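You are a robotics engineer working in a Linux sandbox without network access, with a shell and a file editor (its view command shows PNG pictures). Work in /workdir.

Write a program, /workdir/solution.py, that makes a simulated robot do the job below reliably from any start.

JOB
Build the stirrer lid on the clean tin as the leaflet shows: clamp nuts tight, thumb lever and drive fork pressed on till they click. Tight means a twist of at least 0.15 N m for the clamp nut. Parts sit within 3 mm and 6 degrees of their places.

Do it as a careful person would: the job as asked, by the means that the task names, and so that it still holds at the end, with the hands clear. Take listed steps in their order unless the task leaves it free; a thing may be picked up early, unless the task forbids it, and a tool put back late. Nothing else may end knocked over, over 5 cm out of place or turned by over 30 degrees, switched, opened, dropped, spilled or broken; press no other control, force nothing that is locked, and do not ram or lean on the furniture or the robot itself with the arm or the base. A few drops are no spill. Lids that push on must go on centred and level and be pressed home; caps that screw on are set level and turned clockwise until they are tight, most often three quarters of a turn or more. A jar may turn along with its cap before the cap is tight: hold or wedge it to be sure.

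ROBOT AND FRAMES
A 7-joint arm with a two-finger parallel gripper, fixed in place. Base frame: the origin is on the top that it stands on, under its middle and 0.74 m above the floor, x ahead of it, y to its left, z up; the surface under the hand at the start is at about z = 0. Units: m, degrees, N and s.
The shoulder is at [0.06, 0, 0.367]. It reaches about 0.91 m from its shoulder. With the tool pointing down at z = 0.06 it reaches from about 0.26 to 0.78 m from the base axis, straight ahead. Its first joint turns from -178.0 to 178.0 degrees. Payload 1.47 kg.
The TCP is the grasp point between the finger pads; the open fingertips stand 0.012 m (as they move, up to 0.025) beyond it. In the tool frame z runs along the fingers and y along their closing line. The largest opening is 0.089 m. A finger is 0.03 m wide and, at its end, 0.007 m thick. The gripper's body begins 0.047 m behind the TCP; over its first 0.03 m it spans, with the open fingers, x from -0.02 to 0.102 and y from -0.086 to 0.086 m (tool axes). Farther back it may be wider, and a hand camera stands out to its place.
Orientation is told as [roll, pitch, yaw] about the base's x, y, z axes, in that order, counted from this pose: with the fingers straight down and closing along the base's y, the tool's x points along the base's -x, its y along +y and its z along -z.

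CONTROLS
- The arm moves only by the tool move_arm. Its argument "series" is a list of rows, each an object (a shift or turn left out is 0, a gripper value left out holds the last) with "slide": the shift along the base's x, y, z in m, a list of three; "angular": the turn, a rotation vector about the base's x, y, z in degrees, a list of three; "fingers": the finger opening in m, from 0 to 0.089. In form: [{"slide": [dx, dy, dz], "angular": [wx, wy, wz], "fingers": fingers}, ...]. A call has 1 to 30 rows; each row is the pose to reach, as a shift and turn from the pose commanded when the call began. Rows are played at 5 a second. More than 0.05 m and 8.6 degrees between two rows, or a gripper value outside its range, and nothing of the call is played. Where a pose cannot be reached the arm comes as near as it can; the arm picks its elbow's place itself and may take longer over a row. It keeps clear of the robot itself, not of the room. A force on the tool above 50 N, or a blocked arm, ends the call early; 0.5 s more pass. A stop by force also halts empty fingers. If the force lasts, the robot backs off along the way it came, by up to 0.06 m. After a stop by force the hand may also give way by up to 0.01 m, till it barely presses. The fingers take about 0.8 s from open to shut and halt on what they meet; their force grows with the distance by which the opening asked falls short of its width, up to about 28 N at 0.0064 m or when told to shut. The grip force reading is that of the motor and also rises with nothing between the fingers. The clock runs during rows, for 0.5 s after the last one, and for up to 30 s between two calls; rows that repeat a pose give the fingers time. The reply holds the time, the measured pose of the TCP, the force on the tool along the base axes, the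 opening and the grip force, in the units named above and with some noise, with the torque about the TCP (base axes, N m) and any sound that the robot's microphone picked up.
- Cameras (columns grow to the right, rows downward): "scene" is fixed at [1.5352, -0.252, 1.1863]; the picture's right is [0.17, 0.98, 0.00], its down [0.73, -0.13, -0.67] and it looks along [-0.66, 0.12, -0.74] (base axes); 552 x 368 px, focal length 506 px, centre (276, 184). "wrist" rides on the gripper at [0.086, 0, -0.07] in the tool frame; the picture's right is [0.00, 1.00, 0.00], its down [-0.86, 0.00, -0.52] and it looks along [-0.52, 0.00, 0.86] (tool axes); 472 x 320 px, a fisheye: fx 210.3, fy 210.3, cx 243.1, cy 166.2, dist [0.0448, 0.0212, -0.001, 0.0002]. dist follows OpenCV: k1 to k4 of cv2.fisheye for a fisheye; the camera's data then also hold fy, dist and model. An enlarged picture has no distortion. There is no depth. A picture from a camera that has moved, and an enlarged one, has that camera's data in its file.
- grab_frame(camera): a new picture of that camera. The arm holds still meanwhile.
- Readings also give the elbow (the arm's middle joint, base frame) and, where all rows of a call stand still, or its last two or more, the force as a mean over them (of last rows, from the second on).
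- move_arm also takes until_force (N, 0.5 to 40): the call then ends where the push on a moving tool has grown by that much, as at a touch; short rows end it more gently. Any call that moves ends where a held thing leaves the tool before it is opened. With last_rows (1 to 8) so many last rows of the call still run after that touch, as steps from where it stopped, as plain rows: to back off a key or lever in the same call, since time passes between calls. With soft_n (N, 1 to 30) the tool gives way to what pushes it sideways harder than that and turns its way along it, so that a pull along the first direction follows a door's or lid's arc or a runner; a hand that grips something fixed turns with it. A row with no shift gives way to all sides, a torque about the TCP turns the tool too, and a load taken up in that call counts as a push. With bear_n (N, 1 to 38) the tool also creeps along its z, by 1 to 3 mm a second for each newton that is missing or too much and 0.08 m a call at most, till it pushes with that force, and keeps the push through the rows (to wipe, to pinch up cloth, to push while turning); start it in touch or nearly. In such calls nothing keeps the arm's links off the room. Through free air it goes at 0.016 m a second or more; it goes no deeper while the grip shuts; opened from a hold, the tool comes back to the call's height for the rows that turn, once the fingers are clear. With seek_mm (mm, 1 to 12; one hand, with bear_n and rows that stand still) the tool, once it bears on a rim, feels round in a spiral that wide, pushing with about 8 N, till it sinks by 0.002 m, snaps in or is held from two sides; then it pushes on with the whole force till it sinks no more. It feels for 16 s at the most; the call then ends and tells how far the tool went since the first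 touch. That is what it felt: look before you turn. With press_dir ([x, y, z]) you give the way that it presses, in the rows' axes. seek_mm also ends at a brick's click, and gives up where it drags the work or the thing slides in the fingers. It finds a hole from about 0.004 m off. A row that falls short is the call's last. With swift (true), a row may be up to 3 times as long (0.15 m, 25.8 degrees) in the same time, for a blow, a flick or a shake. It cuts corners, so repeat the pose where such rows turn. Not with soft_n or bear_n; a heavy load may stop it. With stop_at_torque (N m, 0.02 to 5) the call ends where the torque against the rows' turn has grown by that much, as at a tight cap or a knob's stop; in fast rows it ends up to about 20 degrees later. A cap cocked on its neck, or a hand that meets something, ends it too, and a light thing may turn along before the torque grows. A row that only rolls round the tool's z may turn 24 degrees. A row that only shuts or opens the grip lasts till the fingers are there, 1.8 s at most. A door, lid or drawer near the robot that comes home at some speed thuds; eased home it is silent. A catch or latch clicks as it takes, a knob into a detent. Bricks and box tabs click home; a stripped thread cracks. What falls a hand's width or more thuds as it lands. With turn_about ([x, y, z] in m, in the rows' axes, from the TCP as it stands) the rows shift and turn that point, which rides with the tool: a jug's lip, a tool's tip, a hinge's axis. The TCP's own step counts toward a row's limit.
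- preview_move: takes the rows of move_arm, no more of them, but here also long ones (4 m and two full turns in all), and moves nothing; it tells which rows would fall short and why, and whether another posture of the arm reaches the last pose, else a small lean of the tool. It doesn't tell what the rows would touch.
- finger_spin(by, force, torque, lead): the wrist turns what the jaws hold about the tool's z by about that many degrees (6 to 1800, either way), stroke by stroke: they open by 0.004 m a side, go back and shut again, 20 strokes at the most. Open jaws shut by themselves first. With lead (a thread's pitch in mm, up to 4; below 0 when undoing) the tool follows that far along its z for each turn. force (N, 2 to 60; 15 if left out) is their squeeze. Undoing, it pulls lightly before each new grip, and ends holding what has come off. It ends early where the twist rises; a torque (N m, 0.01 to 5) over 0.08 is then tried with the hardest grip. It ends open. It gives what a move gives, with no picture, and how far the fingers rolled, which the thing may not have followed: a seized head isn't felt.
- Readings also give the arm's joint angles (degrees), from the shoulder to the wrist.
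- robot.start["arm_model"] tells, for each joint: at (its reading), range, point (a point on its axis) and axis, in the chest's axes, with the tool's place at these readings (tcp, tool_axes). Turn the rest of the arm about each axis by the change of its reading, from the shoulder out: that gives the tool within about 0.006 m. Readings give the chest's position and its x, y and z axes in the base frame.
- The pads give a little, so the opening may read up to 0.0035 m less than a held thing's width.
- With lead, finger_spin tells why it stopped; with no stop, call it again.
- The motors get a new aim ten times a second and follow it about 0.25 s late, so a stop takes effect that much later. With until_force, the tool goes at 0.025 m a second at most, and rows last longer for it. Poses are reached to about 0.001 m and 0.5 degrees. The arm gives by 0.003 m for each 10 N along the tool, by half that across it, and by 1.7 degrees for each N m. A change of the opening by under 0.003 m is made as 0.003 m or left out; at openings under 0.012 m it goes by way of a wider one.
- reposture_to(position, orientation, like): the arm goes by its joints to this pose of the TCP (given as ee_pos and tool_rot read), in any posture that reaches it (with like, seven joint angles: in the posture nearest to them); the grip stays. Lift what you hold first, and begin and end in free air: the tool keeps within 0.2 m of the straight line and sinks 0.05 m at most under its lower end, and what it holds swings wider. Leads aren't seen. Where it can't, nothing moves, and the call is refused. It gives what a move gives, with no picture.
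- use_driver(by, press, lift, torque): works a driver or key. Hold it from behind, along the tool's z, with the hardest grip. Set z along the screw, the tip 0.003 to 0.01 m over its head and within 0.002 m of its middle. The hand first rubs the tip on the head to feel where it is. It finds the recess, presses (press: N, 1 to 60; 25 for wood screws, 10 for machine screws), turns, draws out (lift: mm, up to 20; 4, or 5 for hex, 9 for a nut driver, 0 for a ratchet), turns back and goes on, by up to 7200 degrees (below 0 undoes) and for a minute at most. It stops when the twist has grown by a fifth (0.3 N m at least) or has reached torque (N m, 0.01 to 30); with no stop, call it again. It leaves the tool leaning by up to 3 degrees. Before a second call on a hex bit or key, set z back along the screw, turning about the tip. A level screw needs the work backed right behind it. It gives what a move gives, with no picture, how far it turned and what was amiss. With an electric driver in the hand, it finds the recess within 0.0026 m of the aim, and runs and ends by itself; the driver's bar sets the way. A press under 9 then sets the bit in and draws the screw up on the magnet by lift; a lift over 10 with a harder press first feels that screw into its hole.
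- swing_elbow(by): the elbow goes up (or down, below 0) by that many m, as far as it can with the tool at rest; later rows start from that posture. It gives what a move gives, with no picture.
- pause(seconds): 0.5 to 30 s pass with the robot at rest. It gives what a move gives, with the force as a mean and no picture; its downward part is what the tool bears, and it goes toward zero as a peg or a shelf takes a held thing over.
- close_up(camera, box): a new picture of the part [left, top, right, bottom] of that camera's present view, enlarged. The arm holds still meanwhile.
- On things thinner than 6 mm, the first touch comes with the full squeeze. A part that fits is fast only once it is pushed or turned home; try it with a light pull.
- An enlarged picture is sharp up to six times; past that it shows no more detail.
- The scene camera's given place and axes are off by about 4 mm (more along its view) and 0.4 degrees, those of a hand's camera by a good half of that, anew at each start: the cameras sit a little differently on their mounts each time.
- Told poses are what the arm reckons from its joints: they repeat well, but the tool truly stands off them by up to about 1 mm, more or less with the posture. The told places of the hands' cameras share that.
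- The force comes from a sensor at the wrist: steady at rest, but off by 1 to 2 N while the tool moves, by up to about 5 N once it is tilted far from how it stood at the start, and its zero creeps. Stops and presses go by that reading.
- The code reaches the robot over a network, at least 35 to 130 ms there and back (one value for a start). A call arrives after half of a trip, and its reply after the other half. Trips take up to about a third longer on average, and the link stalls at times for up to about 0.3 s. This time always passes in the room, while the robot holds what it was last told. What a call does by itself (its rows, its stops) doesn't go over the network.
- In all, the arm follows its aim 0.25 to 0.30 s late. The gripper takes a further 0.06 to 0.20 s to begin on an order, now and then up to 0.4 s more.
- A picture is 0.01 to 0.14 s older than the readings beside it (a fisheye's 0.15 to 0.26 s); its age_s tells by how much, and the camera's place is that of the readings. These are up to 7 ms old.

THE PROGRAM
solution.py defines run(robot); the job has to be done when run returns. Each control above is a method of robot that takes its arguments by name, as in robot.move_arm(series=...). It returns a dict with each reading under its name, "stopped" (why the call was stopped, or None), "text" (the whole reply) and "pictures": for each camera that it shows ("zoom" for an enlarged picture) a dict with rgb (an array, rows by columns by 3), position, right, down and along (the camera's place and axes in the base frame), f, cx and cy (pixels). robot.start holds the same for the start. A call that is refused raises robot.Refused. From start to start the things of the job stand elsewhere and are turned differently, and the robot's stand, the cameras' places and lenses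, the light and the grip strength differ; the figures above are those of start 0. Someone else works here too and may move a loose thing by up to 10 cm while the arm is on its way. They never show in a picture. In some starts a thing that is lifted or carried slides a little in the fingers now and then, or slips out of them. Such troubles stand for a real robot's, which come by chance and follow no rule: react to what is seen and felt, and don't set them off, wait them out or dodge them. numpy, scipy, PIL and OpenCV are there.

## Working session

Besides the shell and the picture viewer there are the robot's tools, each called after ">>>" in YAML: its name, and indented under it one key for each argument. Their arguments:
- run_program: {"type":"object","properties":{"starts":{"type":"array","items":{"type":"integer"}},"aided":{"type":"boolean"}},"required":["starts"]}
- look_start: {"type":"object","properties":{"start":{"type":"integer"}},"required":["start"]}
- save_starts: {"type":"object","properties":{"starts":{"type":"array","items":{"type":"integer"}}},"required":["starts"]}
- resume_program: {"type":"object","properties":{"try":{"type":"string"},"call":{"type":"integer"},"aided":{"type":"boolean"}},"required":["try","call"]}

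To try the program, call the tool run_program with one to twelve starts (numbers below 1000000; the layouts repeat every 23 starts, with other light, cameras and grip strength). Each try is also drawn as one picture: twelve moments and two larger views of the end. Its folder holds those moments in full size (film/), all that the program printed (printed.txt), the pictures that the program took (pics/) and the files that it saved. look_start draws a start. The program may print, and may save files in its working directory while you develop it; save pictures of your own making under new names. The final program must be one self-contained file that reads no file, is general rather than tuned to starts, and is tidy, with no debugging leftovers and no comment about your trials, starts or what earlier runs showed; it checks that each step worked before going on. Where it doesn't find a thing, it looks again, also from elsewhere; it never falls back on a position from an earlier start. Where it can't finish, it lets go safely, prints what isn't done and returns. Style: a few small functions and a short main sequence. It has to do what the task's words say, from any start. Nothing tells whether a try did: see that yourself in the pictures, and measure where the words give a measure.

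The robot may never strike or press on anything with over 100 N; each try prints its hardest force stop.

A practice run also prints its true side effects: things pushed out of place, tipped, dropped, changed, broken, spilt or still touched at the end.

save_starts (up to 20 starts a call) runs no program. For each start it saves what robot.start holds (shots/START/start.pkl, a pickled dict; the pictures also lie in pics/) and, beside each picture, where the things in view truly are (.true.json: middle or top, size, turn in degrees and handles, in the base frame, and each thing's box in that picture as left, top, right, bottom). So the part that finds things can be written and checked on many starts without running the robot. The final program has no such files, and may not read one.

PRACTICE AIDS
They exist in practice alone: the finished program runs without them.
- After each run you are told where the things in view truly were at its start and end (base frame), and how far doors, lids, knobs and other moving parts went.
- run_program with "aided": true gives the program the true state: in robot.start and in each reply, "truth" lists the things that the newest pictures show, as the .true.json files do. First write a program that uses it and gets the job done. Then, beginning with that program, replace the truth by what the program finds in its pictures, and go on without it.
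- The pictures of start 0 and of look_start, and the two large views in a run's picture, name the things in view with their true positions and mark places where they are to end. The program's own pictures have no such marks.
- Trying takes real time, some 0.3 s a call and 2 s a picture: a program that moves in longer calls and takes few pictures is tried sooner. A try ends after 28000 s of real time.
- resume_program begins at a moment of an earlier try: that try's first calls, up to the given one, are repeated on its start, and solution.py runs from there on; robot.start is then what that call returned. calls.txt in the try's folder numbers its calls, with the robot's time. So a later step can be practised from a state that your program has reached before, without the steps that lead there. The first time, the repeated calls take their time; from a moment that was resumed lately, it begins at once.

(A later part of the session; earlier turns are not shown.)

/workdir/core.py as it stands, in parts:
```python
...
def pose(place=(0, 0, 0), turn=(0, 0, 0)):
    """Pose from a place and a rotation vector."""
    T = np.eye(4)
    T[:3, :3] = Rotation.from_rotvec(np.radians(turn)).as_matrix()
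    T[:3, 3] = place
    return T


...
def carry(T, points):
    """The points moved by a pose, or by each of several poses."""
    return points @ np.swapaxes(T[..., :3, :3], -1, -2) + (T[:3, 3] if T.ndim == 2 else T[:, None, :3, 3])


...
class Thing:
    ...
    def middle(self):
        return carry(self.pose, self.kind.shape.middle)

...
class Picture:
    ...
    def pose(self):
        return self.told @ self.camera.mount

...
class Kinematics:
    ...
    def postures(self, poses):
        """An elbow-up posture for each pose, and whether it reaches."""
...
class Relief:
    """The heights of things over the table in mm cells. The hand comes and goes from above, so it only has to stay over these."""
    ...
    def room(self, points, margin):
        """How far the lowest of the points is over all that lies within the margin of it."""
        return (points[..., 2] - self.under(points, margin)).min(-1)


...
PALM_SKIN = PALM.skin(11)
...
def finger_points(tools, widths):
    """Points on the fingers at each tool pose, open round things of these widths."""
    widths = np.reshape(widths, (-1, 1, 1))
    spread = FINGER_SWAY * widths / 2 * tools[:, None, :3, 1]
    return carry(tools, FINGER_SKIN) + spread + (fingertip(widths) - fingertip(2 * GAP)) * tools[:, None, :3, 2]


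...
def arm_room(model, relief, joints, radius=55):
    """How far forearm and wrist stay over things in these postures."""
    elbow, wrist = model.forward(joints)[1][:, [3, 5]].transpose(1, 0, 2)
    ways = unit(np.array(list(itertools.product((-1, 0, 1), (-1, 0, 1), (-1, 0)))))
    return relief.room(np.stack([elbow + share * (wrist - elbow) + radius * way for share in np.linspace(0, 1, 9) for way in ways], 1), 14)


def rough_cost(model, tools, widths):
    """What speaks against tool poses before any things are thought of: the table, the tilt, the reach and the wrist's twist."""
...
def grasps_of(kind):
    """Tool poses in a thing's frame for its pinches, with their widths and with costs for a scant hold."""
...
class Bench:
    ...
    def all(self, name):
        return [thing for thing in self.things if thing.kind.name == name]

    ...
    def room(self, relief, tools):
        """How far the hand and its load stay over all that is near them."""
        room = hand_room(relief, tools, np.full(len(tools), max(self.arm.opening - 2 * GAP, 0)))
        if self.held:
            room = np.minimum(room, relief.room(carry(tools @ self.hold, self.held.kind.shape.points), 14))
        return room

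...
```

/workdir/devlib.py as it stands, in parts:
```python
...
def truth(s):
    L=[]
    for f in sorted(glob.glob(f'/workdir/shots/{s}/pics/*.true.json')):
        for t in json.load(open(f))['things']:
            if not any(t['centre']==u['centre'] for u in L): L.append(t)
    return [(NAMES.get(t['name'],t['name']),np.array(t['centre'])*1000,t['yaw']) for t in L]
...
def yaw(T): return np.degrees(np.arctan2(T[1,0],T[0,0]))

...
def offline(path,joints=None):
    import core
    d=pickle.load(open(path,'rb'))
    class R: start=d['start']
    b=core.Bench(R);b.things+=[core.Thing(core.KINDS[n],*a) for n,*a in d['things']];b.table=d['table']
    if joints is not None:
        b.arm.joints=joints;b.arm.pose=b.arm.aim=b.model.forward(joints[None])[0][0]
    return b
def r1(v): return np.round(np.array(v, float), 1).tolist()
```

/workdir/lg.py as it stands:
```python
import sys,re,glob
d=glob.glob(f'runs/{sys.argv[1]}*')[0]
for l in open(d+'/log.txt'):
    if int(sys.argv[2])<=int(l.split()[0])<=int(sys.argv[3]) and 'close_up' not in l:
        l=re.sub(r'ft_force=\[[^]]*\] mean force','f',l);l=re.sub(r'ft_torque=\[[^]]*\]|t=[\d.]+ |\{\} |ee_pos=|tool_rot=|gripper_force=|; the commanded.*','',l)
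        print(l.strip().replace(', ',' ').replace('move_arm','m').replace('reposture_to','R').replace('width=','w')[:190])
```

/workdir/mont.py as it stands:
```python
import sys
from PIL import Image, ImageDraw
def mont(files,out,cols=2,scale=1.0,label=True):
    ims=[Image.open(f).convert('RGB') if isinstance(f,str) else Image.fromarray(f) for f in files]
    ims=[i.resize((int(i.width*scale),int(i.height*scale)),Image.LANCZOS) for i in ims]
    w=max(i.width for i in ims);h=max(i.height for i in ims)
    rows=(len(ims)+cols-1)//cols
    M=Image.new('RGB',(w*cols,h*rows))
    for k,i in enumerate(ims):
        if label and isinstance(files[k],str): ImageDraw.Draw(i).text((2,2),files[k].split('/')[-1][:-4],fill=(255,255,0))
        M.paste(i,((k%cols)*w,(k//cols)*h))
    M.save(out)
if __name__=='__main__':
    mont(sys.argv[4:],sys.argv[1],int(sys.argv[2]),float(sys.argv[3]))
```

View /workdir/tmp/a.png

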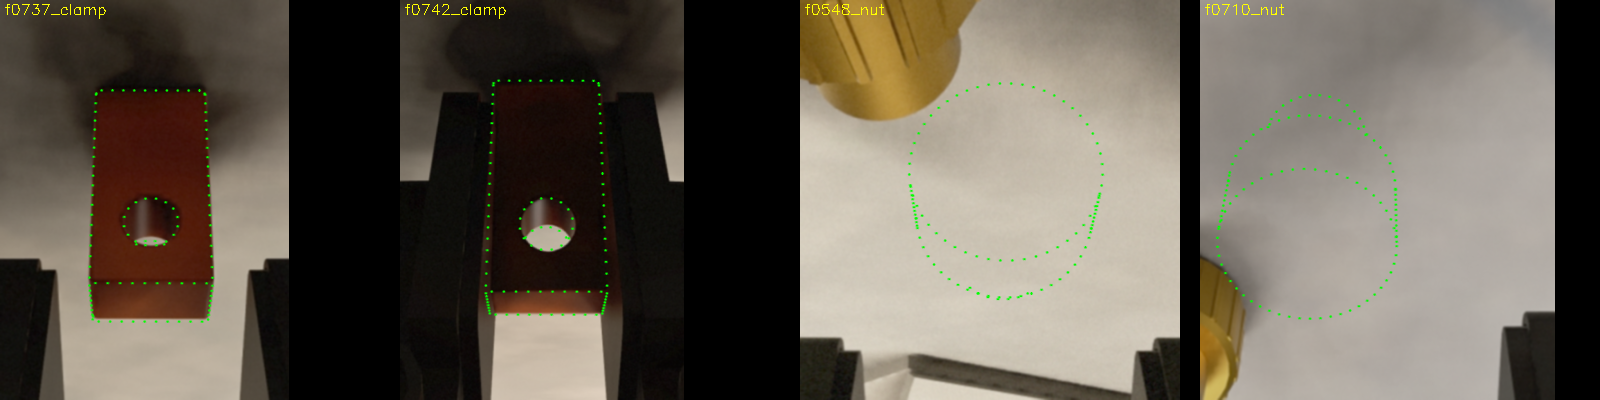

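```bash
cd /workdir; cat > tmp/t7.py <<'E'
from devlib import *
import core as C
from core import *
b=offline('runs/025_start7/st14.pkl')
for t in b.things: 
    if t.kind.name in('leaflet','fork','jig'): print(t.kind.name,r1(t.middle),round(yaw(t.pose)),r1(t.pose[:3,3]),r1(t.pose[2,:3]),round(t.score,2))
print([(n,r1(c),y) for n,c,y in truth(7) if n in('leaflet','fork')])
rel=Relief(b.things);f=b.all('fork')[0]
x,y=(f.middle[:2]-rel.CORNER).astype(int)
h=rel.heights[x-200:x+200,y-200:y+200]
im=cv2.applyColorMap(np.uint8(np.clip(np.sqrt(h)*20,0,255)),cv2.COLORMAP_JET)[::-1,::-1]
P,W,Cs=grasps_of(f.kind);T=f.pose@P;c=rough_cost(b.model,T,W);ok=np.isfinite(c);print(len(P),ok.sum())
T,W=T[ok],W[ok];fp=finger_points(T,W);a=rel.room(fp,1);p=rel.room(carry(T,PALM_SKIN),7);p3=rel.room(carry(T,PALM_SKIN),2)
print('fingers ok',(a>1.2).sum(),'palm ok',(p>=6).sum(),'both',((a>1.2)&(p>=6)).sum(),'best palm',p[a>1.2].max(initial=-99),p3[a>1.2].max(initial=-99),'best finger',a[p>=6].max(initial=-99))
g=(a>1.2)&(p>=6)
if g.any():
    j,r=b.model.postures(T[g]);print(r.sum(),arm_room(b.model,rel,j).max(), np.degrees(j[:5]).round())
cv2.imwrite('tmp/a.png',np.hstack([cv2.resize(im,None,fx=1.84,fy=1.84),cv2.resize(cv2.imread('shots/7/pics/000_scene.png'),None,fx=2,fy=2)]))
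E
./py tmp/t7.py
```

```text
jig [557.8, -132.6, 75.4] 135 [565.2, -139.8, 2.1] [-0.0, -0.0, 1.0] 0.36
leaflet [647.4, -518.6, 133.0] 136 [647.3, -518.6, 0.0] [0.0, 0.0, 1.0] 0.22
fork [756.5, -428.0, 8.5] -106 [770.3, -431.8, 11.2] [0.0, 1.0, -0.2] 0.54
[('fork', [756.0, -429.0, 8.0], -106.0)]
35560 216
fingers ok 10 palm ok 47 both 8 best palm 15.826234946841936 26.022050986881 best finger 4.832746789046368
0 22.877979996537363 [[-34.  99.  12.  27.  -4.  49. -20.]
 [-34. 100.  12.  27.  -4.  49. -20.]
 [-34. 100.  12.  27.  -4.  50. -20.]
 [-35.  96.  12.  27.  -4.  48. -20.]
 [-34.  96.  12.  27.  -4.  48. -20.]]
```

View /workdir/tmp/a.png

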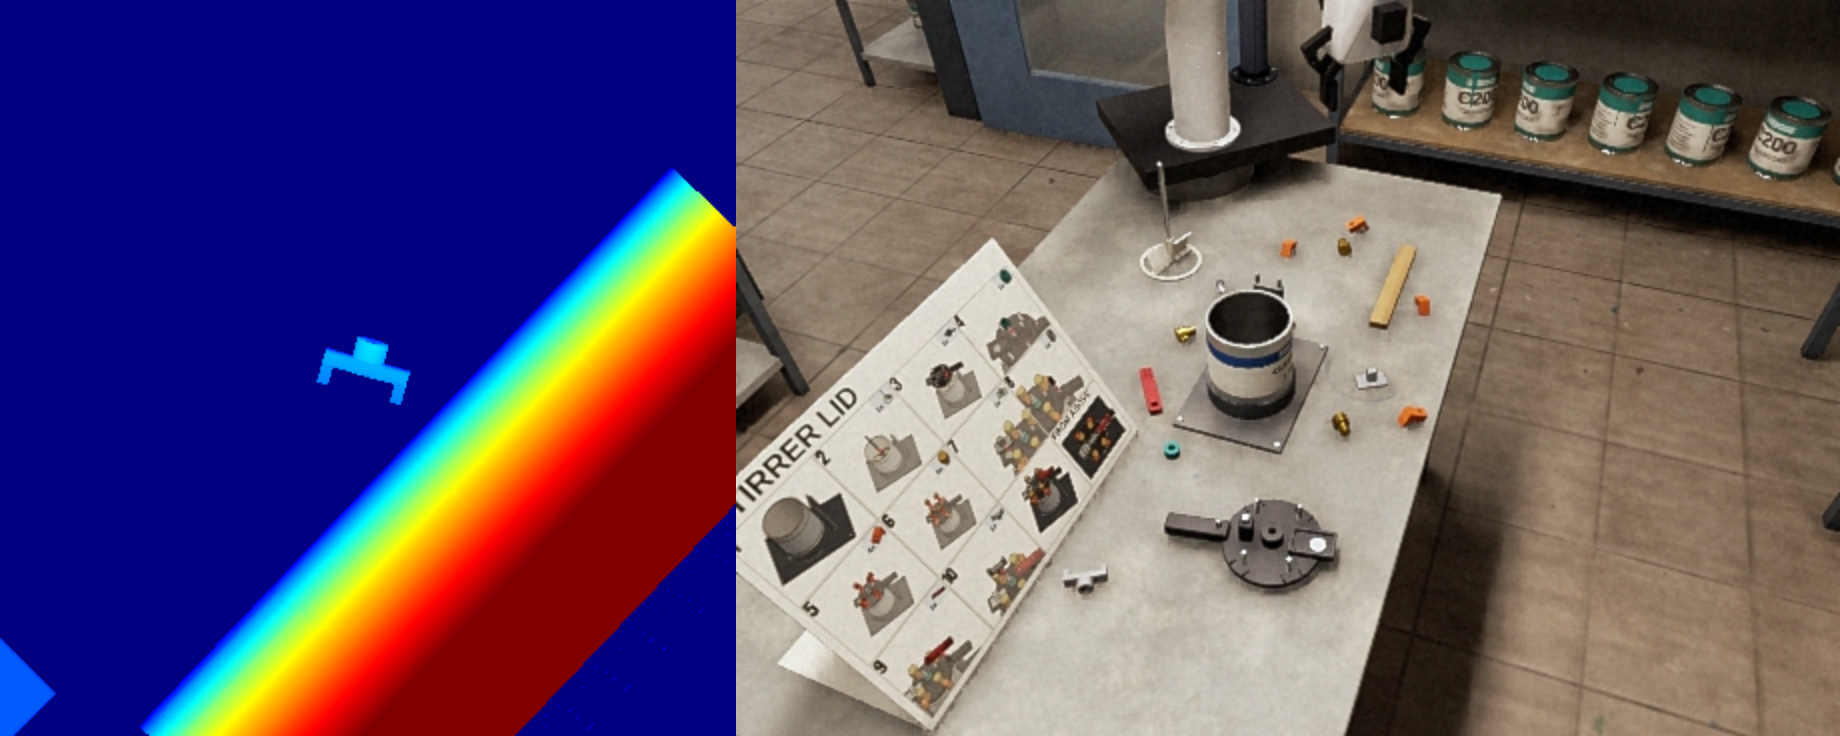

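```bash
cd /workdir; grep -n -B22 -A3 "AttributeError" runs/025_start23/detail.txt | cut -c1-170 | head -60; awk -F'[][]' '$2>=543 && $2<=553' runs/025_start10/detail.txt | cut -c1-150;  awk -F'[][]' '$2>=1700 && $2<=1800' runs/025_start27/detail.txt | grep -v WATCH| cut -c1-150 | head -50
```

```text
1291-[6035] STOP stopped in row 2: the arm was blocked (hand on something outside); the commanded pose is now the measured one
1292-[6035] felt 2.8 [15.5, -8.4]
1293-[6036]   line 4 left[2.0, 1.6, 2.5] f[0.3, -0.2, 6.1] w12.4  
1294-[6036] height -1.5
1295-[6037] SOUND {'stops so far': 2, 'heard': 'thud', 'the wrist leant on something, up to 17 N': '', 'hardest press of base, trunk or arm so far': '58 N'}
1296-[6037]   grip 19.6 -> 19.2 0.1N f[2.4, 1.9, 8.3]
1297-[6038]   line  left[-0.3, -0.5, -0.8] f[-0.0, -0.9, 4.8] w19.7  
1298-[6038] Traceback (most recent call last):
1299-  File "solution.py", line 1613, in steps
1300-    try: persist(b, STEPS[k])
1301-         ~~~~~~~^^^^^^^^^^^^^
1302-  File "solution.py", line 1634, in persist
1303-    _persist(bench, step)
1304-    ~~~~~~~~^^^^^^^^^^^^^
1305-  File "solution.py", line 1503, in persist
1306-    return build(bench, step)
1307-  File "solution.py", line 1485, in build
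1308-    height, thing = inspect(bench, step), step.mounted(bench)
1309-                    ~~~~~~~^^^^^^^^^^^^^
1310-  File "solution.py", line 1369, in inspect
1311-    pictures = look_at_build(bench, thing.points)
1312-                                    ^^^^^^^^^^^^
1313:AttributeError: 'NoneType' object has no attribute 'points'
1314-
1315-[6038] STEP 13 lever
1316-[6038]   plan lever [666.2, -334.8, 6.1] c2.3 w18 t7/7 to[508.2, -85.8, 168.8] at[-26.3, 0.0, 21.3]
[545]   line  left[0.3, 0.6, -0.1] f[-0.5, -0.1, 0.0] w28.3  
[546]   fit nut n1 s0.69 d[-0.5, -2.2, -0.2] r[-0.0, -0.0, -0.4] at[577.3, -177.9, 11.4]
[548]   fit nut n2 s0.39 d[-0.0, 0.1, -0.1] r[-0.0, -0.0, -0.0] at[577.3, -177.8, 11.3]
[549]   line  left[0.6, -0.2, 0.5] f[-0.6, 0.1, 0.3] w28.3  
[550]   line 5 left[-0.5, -0.1, -0.6] f[-0.6, 0.2, 0.4] w28.3  
[551]   grip 0.0 -> 0.0 22.7N f[-0.7, 0.2, 0.4]
[552]   grip 30.0 -> 30.0 0.2N f[-0.7, 0.2, 0.4]
[552] SETBACK the nut was missed by the grip
[553]   line  left[-0.1, 0.5, 0.4] f[-0.7, 0.4, 0.6] w30.0  
[1703]   search spring [(0.46, [742.4, -71.7, 8.6], [0.0, 0.0, 1.0])]
[1703]   plan spring [742.4, -71.7, 8.6] c0.3 w13 t13/13 to[522.0, -97.3, 151.4] at[-0.8, 0.0, 23.4]
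[1704]   grip 20.6 -> 20.8 0.1N f[0.1, -0.7, 0.3]
[1707]   fit spring n1 s0.62 d[-0.8, -0.5, -0.0] r[-0.0, 0.0, 1.0] at[741.5, -72.2, 8.6]
[1708]   line  left[0.4, -0.3, 0.3] f[0.3, -0.5, 0.4] w20.8  
[1709]   fit spring n2 s0.64 d[0.0, -0.0, -0.0] r[-0.0, -0.0, -1.8] at[741.5, -72.2, 8.6]
[1711]   line 5 left[0.1, 0.3, 0.6] f[0.1, -0.9, 0.1] w20.8  
[1712]   grip 0.0 -> 12.8 27.9N f[-0.2, -0.8, 1.2]
[1713]   fit spring n1 s0.74 d[0.2, -0.3, -0.0] r[-0.1, -0.2, 0.0] at[742.1, -71.7, 9.9] hand
[1722]   fit lid n1 s0.49 d[-0.4, 0.2, -0.0] r[-0.0, -0.0, 0.0] at[546.0, -123.4, 152.2]
[1722]    slid [-0.0, -0.1, 0.5, -0.0, -6.3, -0.0] 0.76
[1722]   fit spring n1 s0.73 d[-0.2, -0.2, 0.0] r[-0.1, -0.0, 0.0] at[508.9, -118.4, 196.2] hand
[1727]   fit lid n2 s0.62 d[0.0, 0.1, -0.0] r[-0.0, -0.0, 0.0] at[546.1, -123.4, 152.2]
[1727]    slid [0.0, 0.3, -7.0, -0.1, -8.4, -0.0] 0.76
[1727] SLID [0.0, 0.3, -7.0, -0.1, -8.4, -0.0] 0.76
[1727]   fit spring n1 s0.76 d[-0.0, 0.0, 0.0] r[-0.1, -0.1, -0.0] at[520.4, -97.2, 189.5] hand
[1728]   line  left[0.6, -0.2, 0.0] f[0.2, -0.4, 0.1] w12.8  
[1732]   fit lid n3 s0.67 d[-0.0, -0.1, 0.0] r[-0.0, -0.0, 0.0] at[546.0, -123.4, 152.2]
[1732]    slid [-0.3, -0.1, -2.1, -0.1, -3.7, 0.0] 0.75
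[1732] SLID [-0.3, -0.1, -2.1, -0.1, -3.7, 0.0] 0.75
[1732]   fit spring n1 s0.75 d[-0.0, 0.0, 0.0] r[-0.1, 0.1, -0.0] at[521.7, -97.0, 177.6] hand
[1733]   line  left[0.6, -0.3, -0.3] f[0.2, -0.5, 0.1] w12.8  
[1734]   line 4 left[-0.1, 0.3, 7.2] f[0.2, -0.6, 0.8] w12.8 stopped in row 11: the force o 
[1734] height 3.2
[1735] STOP stopped in row 2: it sank and bears again, or is held from two sides; the commanded pose is now the measured o
[1735] felt -6.6 [-6.7, -7.0]
[1736]   grip 19.6 -> 19.6 0.1N f[0.3, -0.6, 0.4]
[1738]   line  left[0.5, -0.3, 0.2] f[0.2, -0.6, 0.4] w19.6  
[1744]   lid [-0.3, 0.2, 0.1, 0.0, -0.0, 0.0] 0.61
[1744] INSPECT spring [-6.4, -7.2, -6.8] [-1.0, -1.0, -0.0] 0.59
[1750]   lid [-0.2, -0.4, -0.1, 0.0, -0.0, 0.0] 0.64
[1750] INSPECT spring [-6.7, -6.0, -7.5] [2.0, -0.2, -0.0] 0.56
[1752]   line  left[-0.1, -0.1, 0.6] f[0.1, -0.9, 0.4] w19.6  
[1756]   lid [0.0, -0.0, -0.1, 0.0, -0.0, 0.0] 0.63
[1756] INSPECT spring [-6.5, -6.7, -6.8] [1.4, -1.5, -0.0] 0.57
[1756] SETBACK the spring does not sit right
[1756]   plan spring [513.6, -101.9, 152.9] c0.3 w13 t2/0 to[522.0, -97.3, 151.2] at[0.0, 0.0, 24.5]
[1757]   grip 20.6 -> 19.6 0.0N f[0.0, -0.8, 0.2]
[1760]   line  left[-0.3, 0.6, -0.1] f[0.0, -0.7, 0.2] w19.6  
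[1761]   fit spring n1 s0.61 d[0.4, 0.5, 0.0] r[0.0, 0.0, 2.6] at[514.0, -101.4, 152.9]
[1763]   fit spring n2 s0.69 d[0.2, 0.0, 0.0] r[0.0, 0.0, 4.6] at[514.2, -101.4, 152.9]
[1764]   line  left[0.2, -0.5, -0.3] f[0.1, -1.1, 0.3] w19.6  
[1765]   line 5 left[0.7, -0.4, 7.4] f[0.4, -1.3, 1.5] w20.0 stopped in row 4: the force on 
[1765] SETBACK the spring cannot be reached as it seemed
[1766]   line  left[-1.3, 0.4, -0.2] f[-0.1, -0.5, 0.9] w19.6  
[1769]   line  left[0.6, -0.5, 0.4] f[-0.0, -0.8, 0.5] w19.6  
[1782]   search spring [(0.39, [539.2, -85.5, 31.5], [1.0, -0.0, 0.0])]
[1782]   plan spring [539.2, -85.5, 31.5] None
[1782] SETBACK no spring can be gripped
[1782]   plan spring [539.2, -85.5, 31.5] None
```

```bash
cd /workdir; awk -F'[][]' '$2>=5931 && $2<=6036' runs/025_start23/detail.txt | grep -v "WATCH\|fit lid"| cut -c1-190 | tail -42; python3 lg.py 025_start23 6030 6038
```

```text
[5981]   plan spring [476.3, 85.8, 5.7] c9.6 w13 t-1/-1 to[566.5, 74.5, 6.2] at[0.5, -0.0, 23.9]
[5984]   line  left[0.4, -0.5, 0.2] f[0.9, 1.2, 0.2] w20.8  
[5985]   fit spring n1 s0.66 d[0.4, -0.2, -0.0] r[0.0, 0.0, 1.6] at[476.7, 85.5, 5.7]
[5986]   line  left[-0.2, -0.4, 0.6] f[1.0, 1.2, 0.3] w20.8  
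[5987]   fit spring n2 s0.73 d[0.2, -0.2, -0.0] r[-0.0, -0.0, -0.2] at[476.9, 85.4, 5.7]
[5988]   line  left[-0.1, 0.8, -0.2] f[1.0, 1.1, 0.2] w20.8  
[5989]   line 5 left[0.3, -0.5, -0.3] f[0.9, 1.0, 0.2] w20.8  
[5990]   grip 0.0 -> 12.7 28.3N f[0.9, 1.0, 0.3]
[5991]   fit spring n1 s0.77 d[1.0, 0.3, 0.0] r[0.0, -0.1, 0.1] at[476.3, 85.2, 5.5] hand
[5992]   line  left[0.6, -0.4, 0.0] f[0.9, 1.1, 0.2] w12.4  
[5993]   line  left[-0.8, 0.0, -0.1] f[0.8, 1.1, 0.4] w12.4  
[5996]    slid [0.0, -0.2, 0.5, 0.0, -2.0, 0.1] 0.75
[5996]   fit spring n1 s0.70 d[0.9, -0.2, -0.0] r[-0.0, 0.2, 0.1] at[559.0, 80.9, 31.2] hand
[5998]   line 3 left[0.2, -0.6, 2.2] f[0.8, 1.2, 0.5] w12.4 stopped in row 12: the force o 
[5999]   grip 19.6 -> 19.7 0.0N f[0.9, 1.2, 0.2]
[6000]   plan spring [560.0, 80.0, 6.2] c4.5 w13 t-1/-91 to[486.2, -62.6, 150.1] at[9.5, 0.0, 22.9]
[6004]   fit spring n1 s0.61 d[0.2, 0.1, -0.0] r[-0.0, -0.0, 1.6] at[560.2, 80.1, 6.1]
[6006]   fit spring n2 s0.63 d[-0.4, -0.1, -0.0] r[0.0, 0.0, -1.1] at[559.8, 80.0, 6.1]
[6007]   line  left[0.2, 0.2, 1.0] f[0.9, 1.1, 0.2] w19.7  
[6008]   line 5 left[-0.1, 0.2, -0.6] f[0.7, 1.1, 0.2] w19.7  
[6009]   grip 0.0 -> 12.4 28.0N f[0.6, 1.1, 0.4]
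[6010]   fit spring n1 s0.66 d[0.4, 0.4, -0.0] r[0.0, -0.1, 0.0] at[559.0, 80.2, 5.5] hand
[6020]    slid [0.0, -0.3, -1.4, 0.0, 11.6, -0.0] 0.77
[6020] SLID [0.0, -0.3, -1.4, 0.0, 11.6, -0.0] 0.77
[6020]   fit spring n1 s0.76 d[0.9, -0.3, 0.0] r[-0.1, -0.3, 0.0] at[509.1, -56.0, 191.2] hand
[6025]    slid [0.4, 0.0, 1.9, 0.0, 4.8, 0.0] 0.77
[6025] SLID [0.4, 0.0, 1.9, 0.0, 4.8, 0.0] 0.77
[6025]   fit spring n1 s0.77 d[0.1, 0.0, -0.0] r[0.0, 0.2, -0.0] at[485.7, -62.2, 194.8] hand
[6030]    slid [0.0, -0.3, -1.5, -0.1, 9.9, 0.0] 0.73
[6030] SLID [0.0, -0.3, -1.5, -0.1, 9.9, 0.0] 0.73
[6030]   fit spring n1 s0.73 d[0.5, -0.0, 0.0] r[-0.2, -0.5, 0.1] at[485.0, -61.6, 176.3] hand
[6031]   line  left[-0.2, 1.9, 2.6] f[-4.0, 4.9, 14.4] w12.4  
[6032]   line 4 left[-0.6, 2.1, 22.2] f[-3.1, 3.0, 9.4] w12.4 stopped in row 4: the force on 
[6032] height 15.6
[6033] STOP stopped in row 2: the arm was blocked (hand on something outside); the commanded pose is now the measured one
[6033] felt 11.7 [8.7, 0.3]
[6034]   line 4 left[1.1, 0.6, 14.6] f[-0.7, 0.3, 6.5] w12.4 stopped in row 7: the force on 
[6034] height 10.6
[6035] STOP stopped in row 2: the arm was blocked (hand on something outside); the commanded pose is now the measured one
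[6035] felt 2.8 [15.5, -8.4]
[6036]   line 4 left[2.0, 1.6, 2.5] f[0.3, -0.2, 6.1] w12.4  
[6036] height -1.5
6031 m rows=4 [480.8 -38.2 176.0] [-179.9 -64.3 103.8] f=[-3.95 4.88 14.43]  w12.4 28.0
6032 m {'until_force': 4} rows=19 [480.4 -38.0 176.3] [-179.9 -64.2 103.7] ft_force=[-3.1 3.0 9.4]  w12.4 27.8 STOP stopped in row 4: the force on the tool changed by as much as was asked
6033 m {'bear_n': 6 'seek_mm': 4 'press_dir': [0 0 -1]} rows=2 [479.7 -31.3 171.5] [177.1 -62.0 103.1] f=[0.43 2.18 10.11]  w12.4 28.1 STOP stopped in row 2: the arm was blocked (hand on som
6034 m {'until_force': 4} rows=16 [480.8 -30.7 170.4] [176.9 -62.0 103.3] ft_force=[-0.7 0.3 6.5]  w12.4 28.2 STOP stopped in row 7: the force on the tool changed by as much as was asked
6035 m {'bear_n': 6 'seek_mm': 4 'press_dir': [0 0 -1]} rows=2 [486.3 -22.6 162.6] [171.2 -61.7 107.8] f=[0.2 0.71 7.35]  w12.4 28.0 STOP stopped in row 2: the arm was blocked (hand on somet
6036 m {'until_force': 4} rows=8 [488.3 -21.0 158.3] [170.1 -61.7 108.8] f=[0.26 -0.18 6.12]  w12.4 27.5
6037 m rows=1 [488.8 -21.0 158.3] [170.3 -61.6 108.8] f=[2.42 1.88 8.32]  w19.2 0.1
6038 m rows=6 [486.0 -23.1 185.0] [171.1 -61.8 107.9] f=[-0.04 -0.86 4.85]  w19.7 0.1
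```

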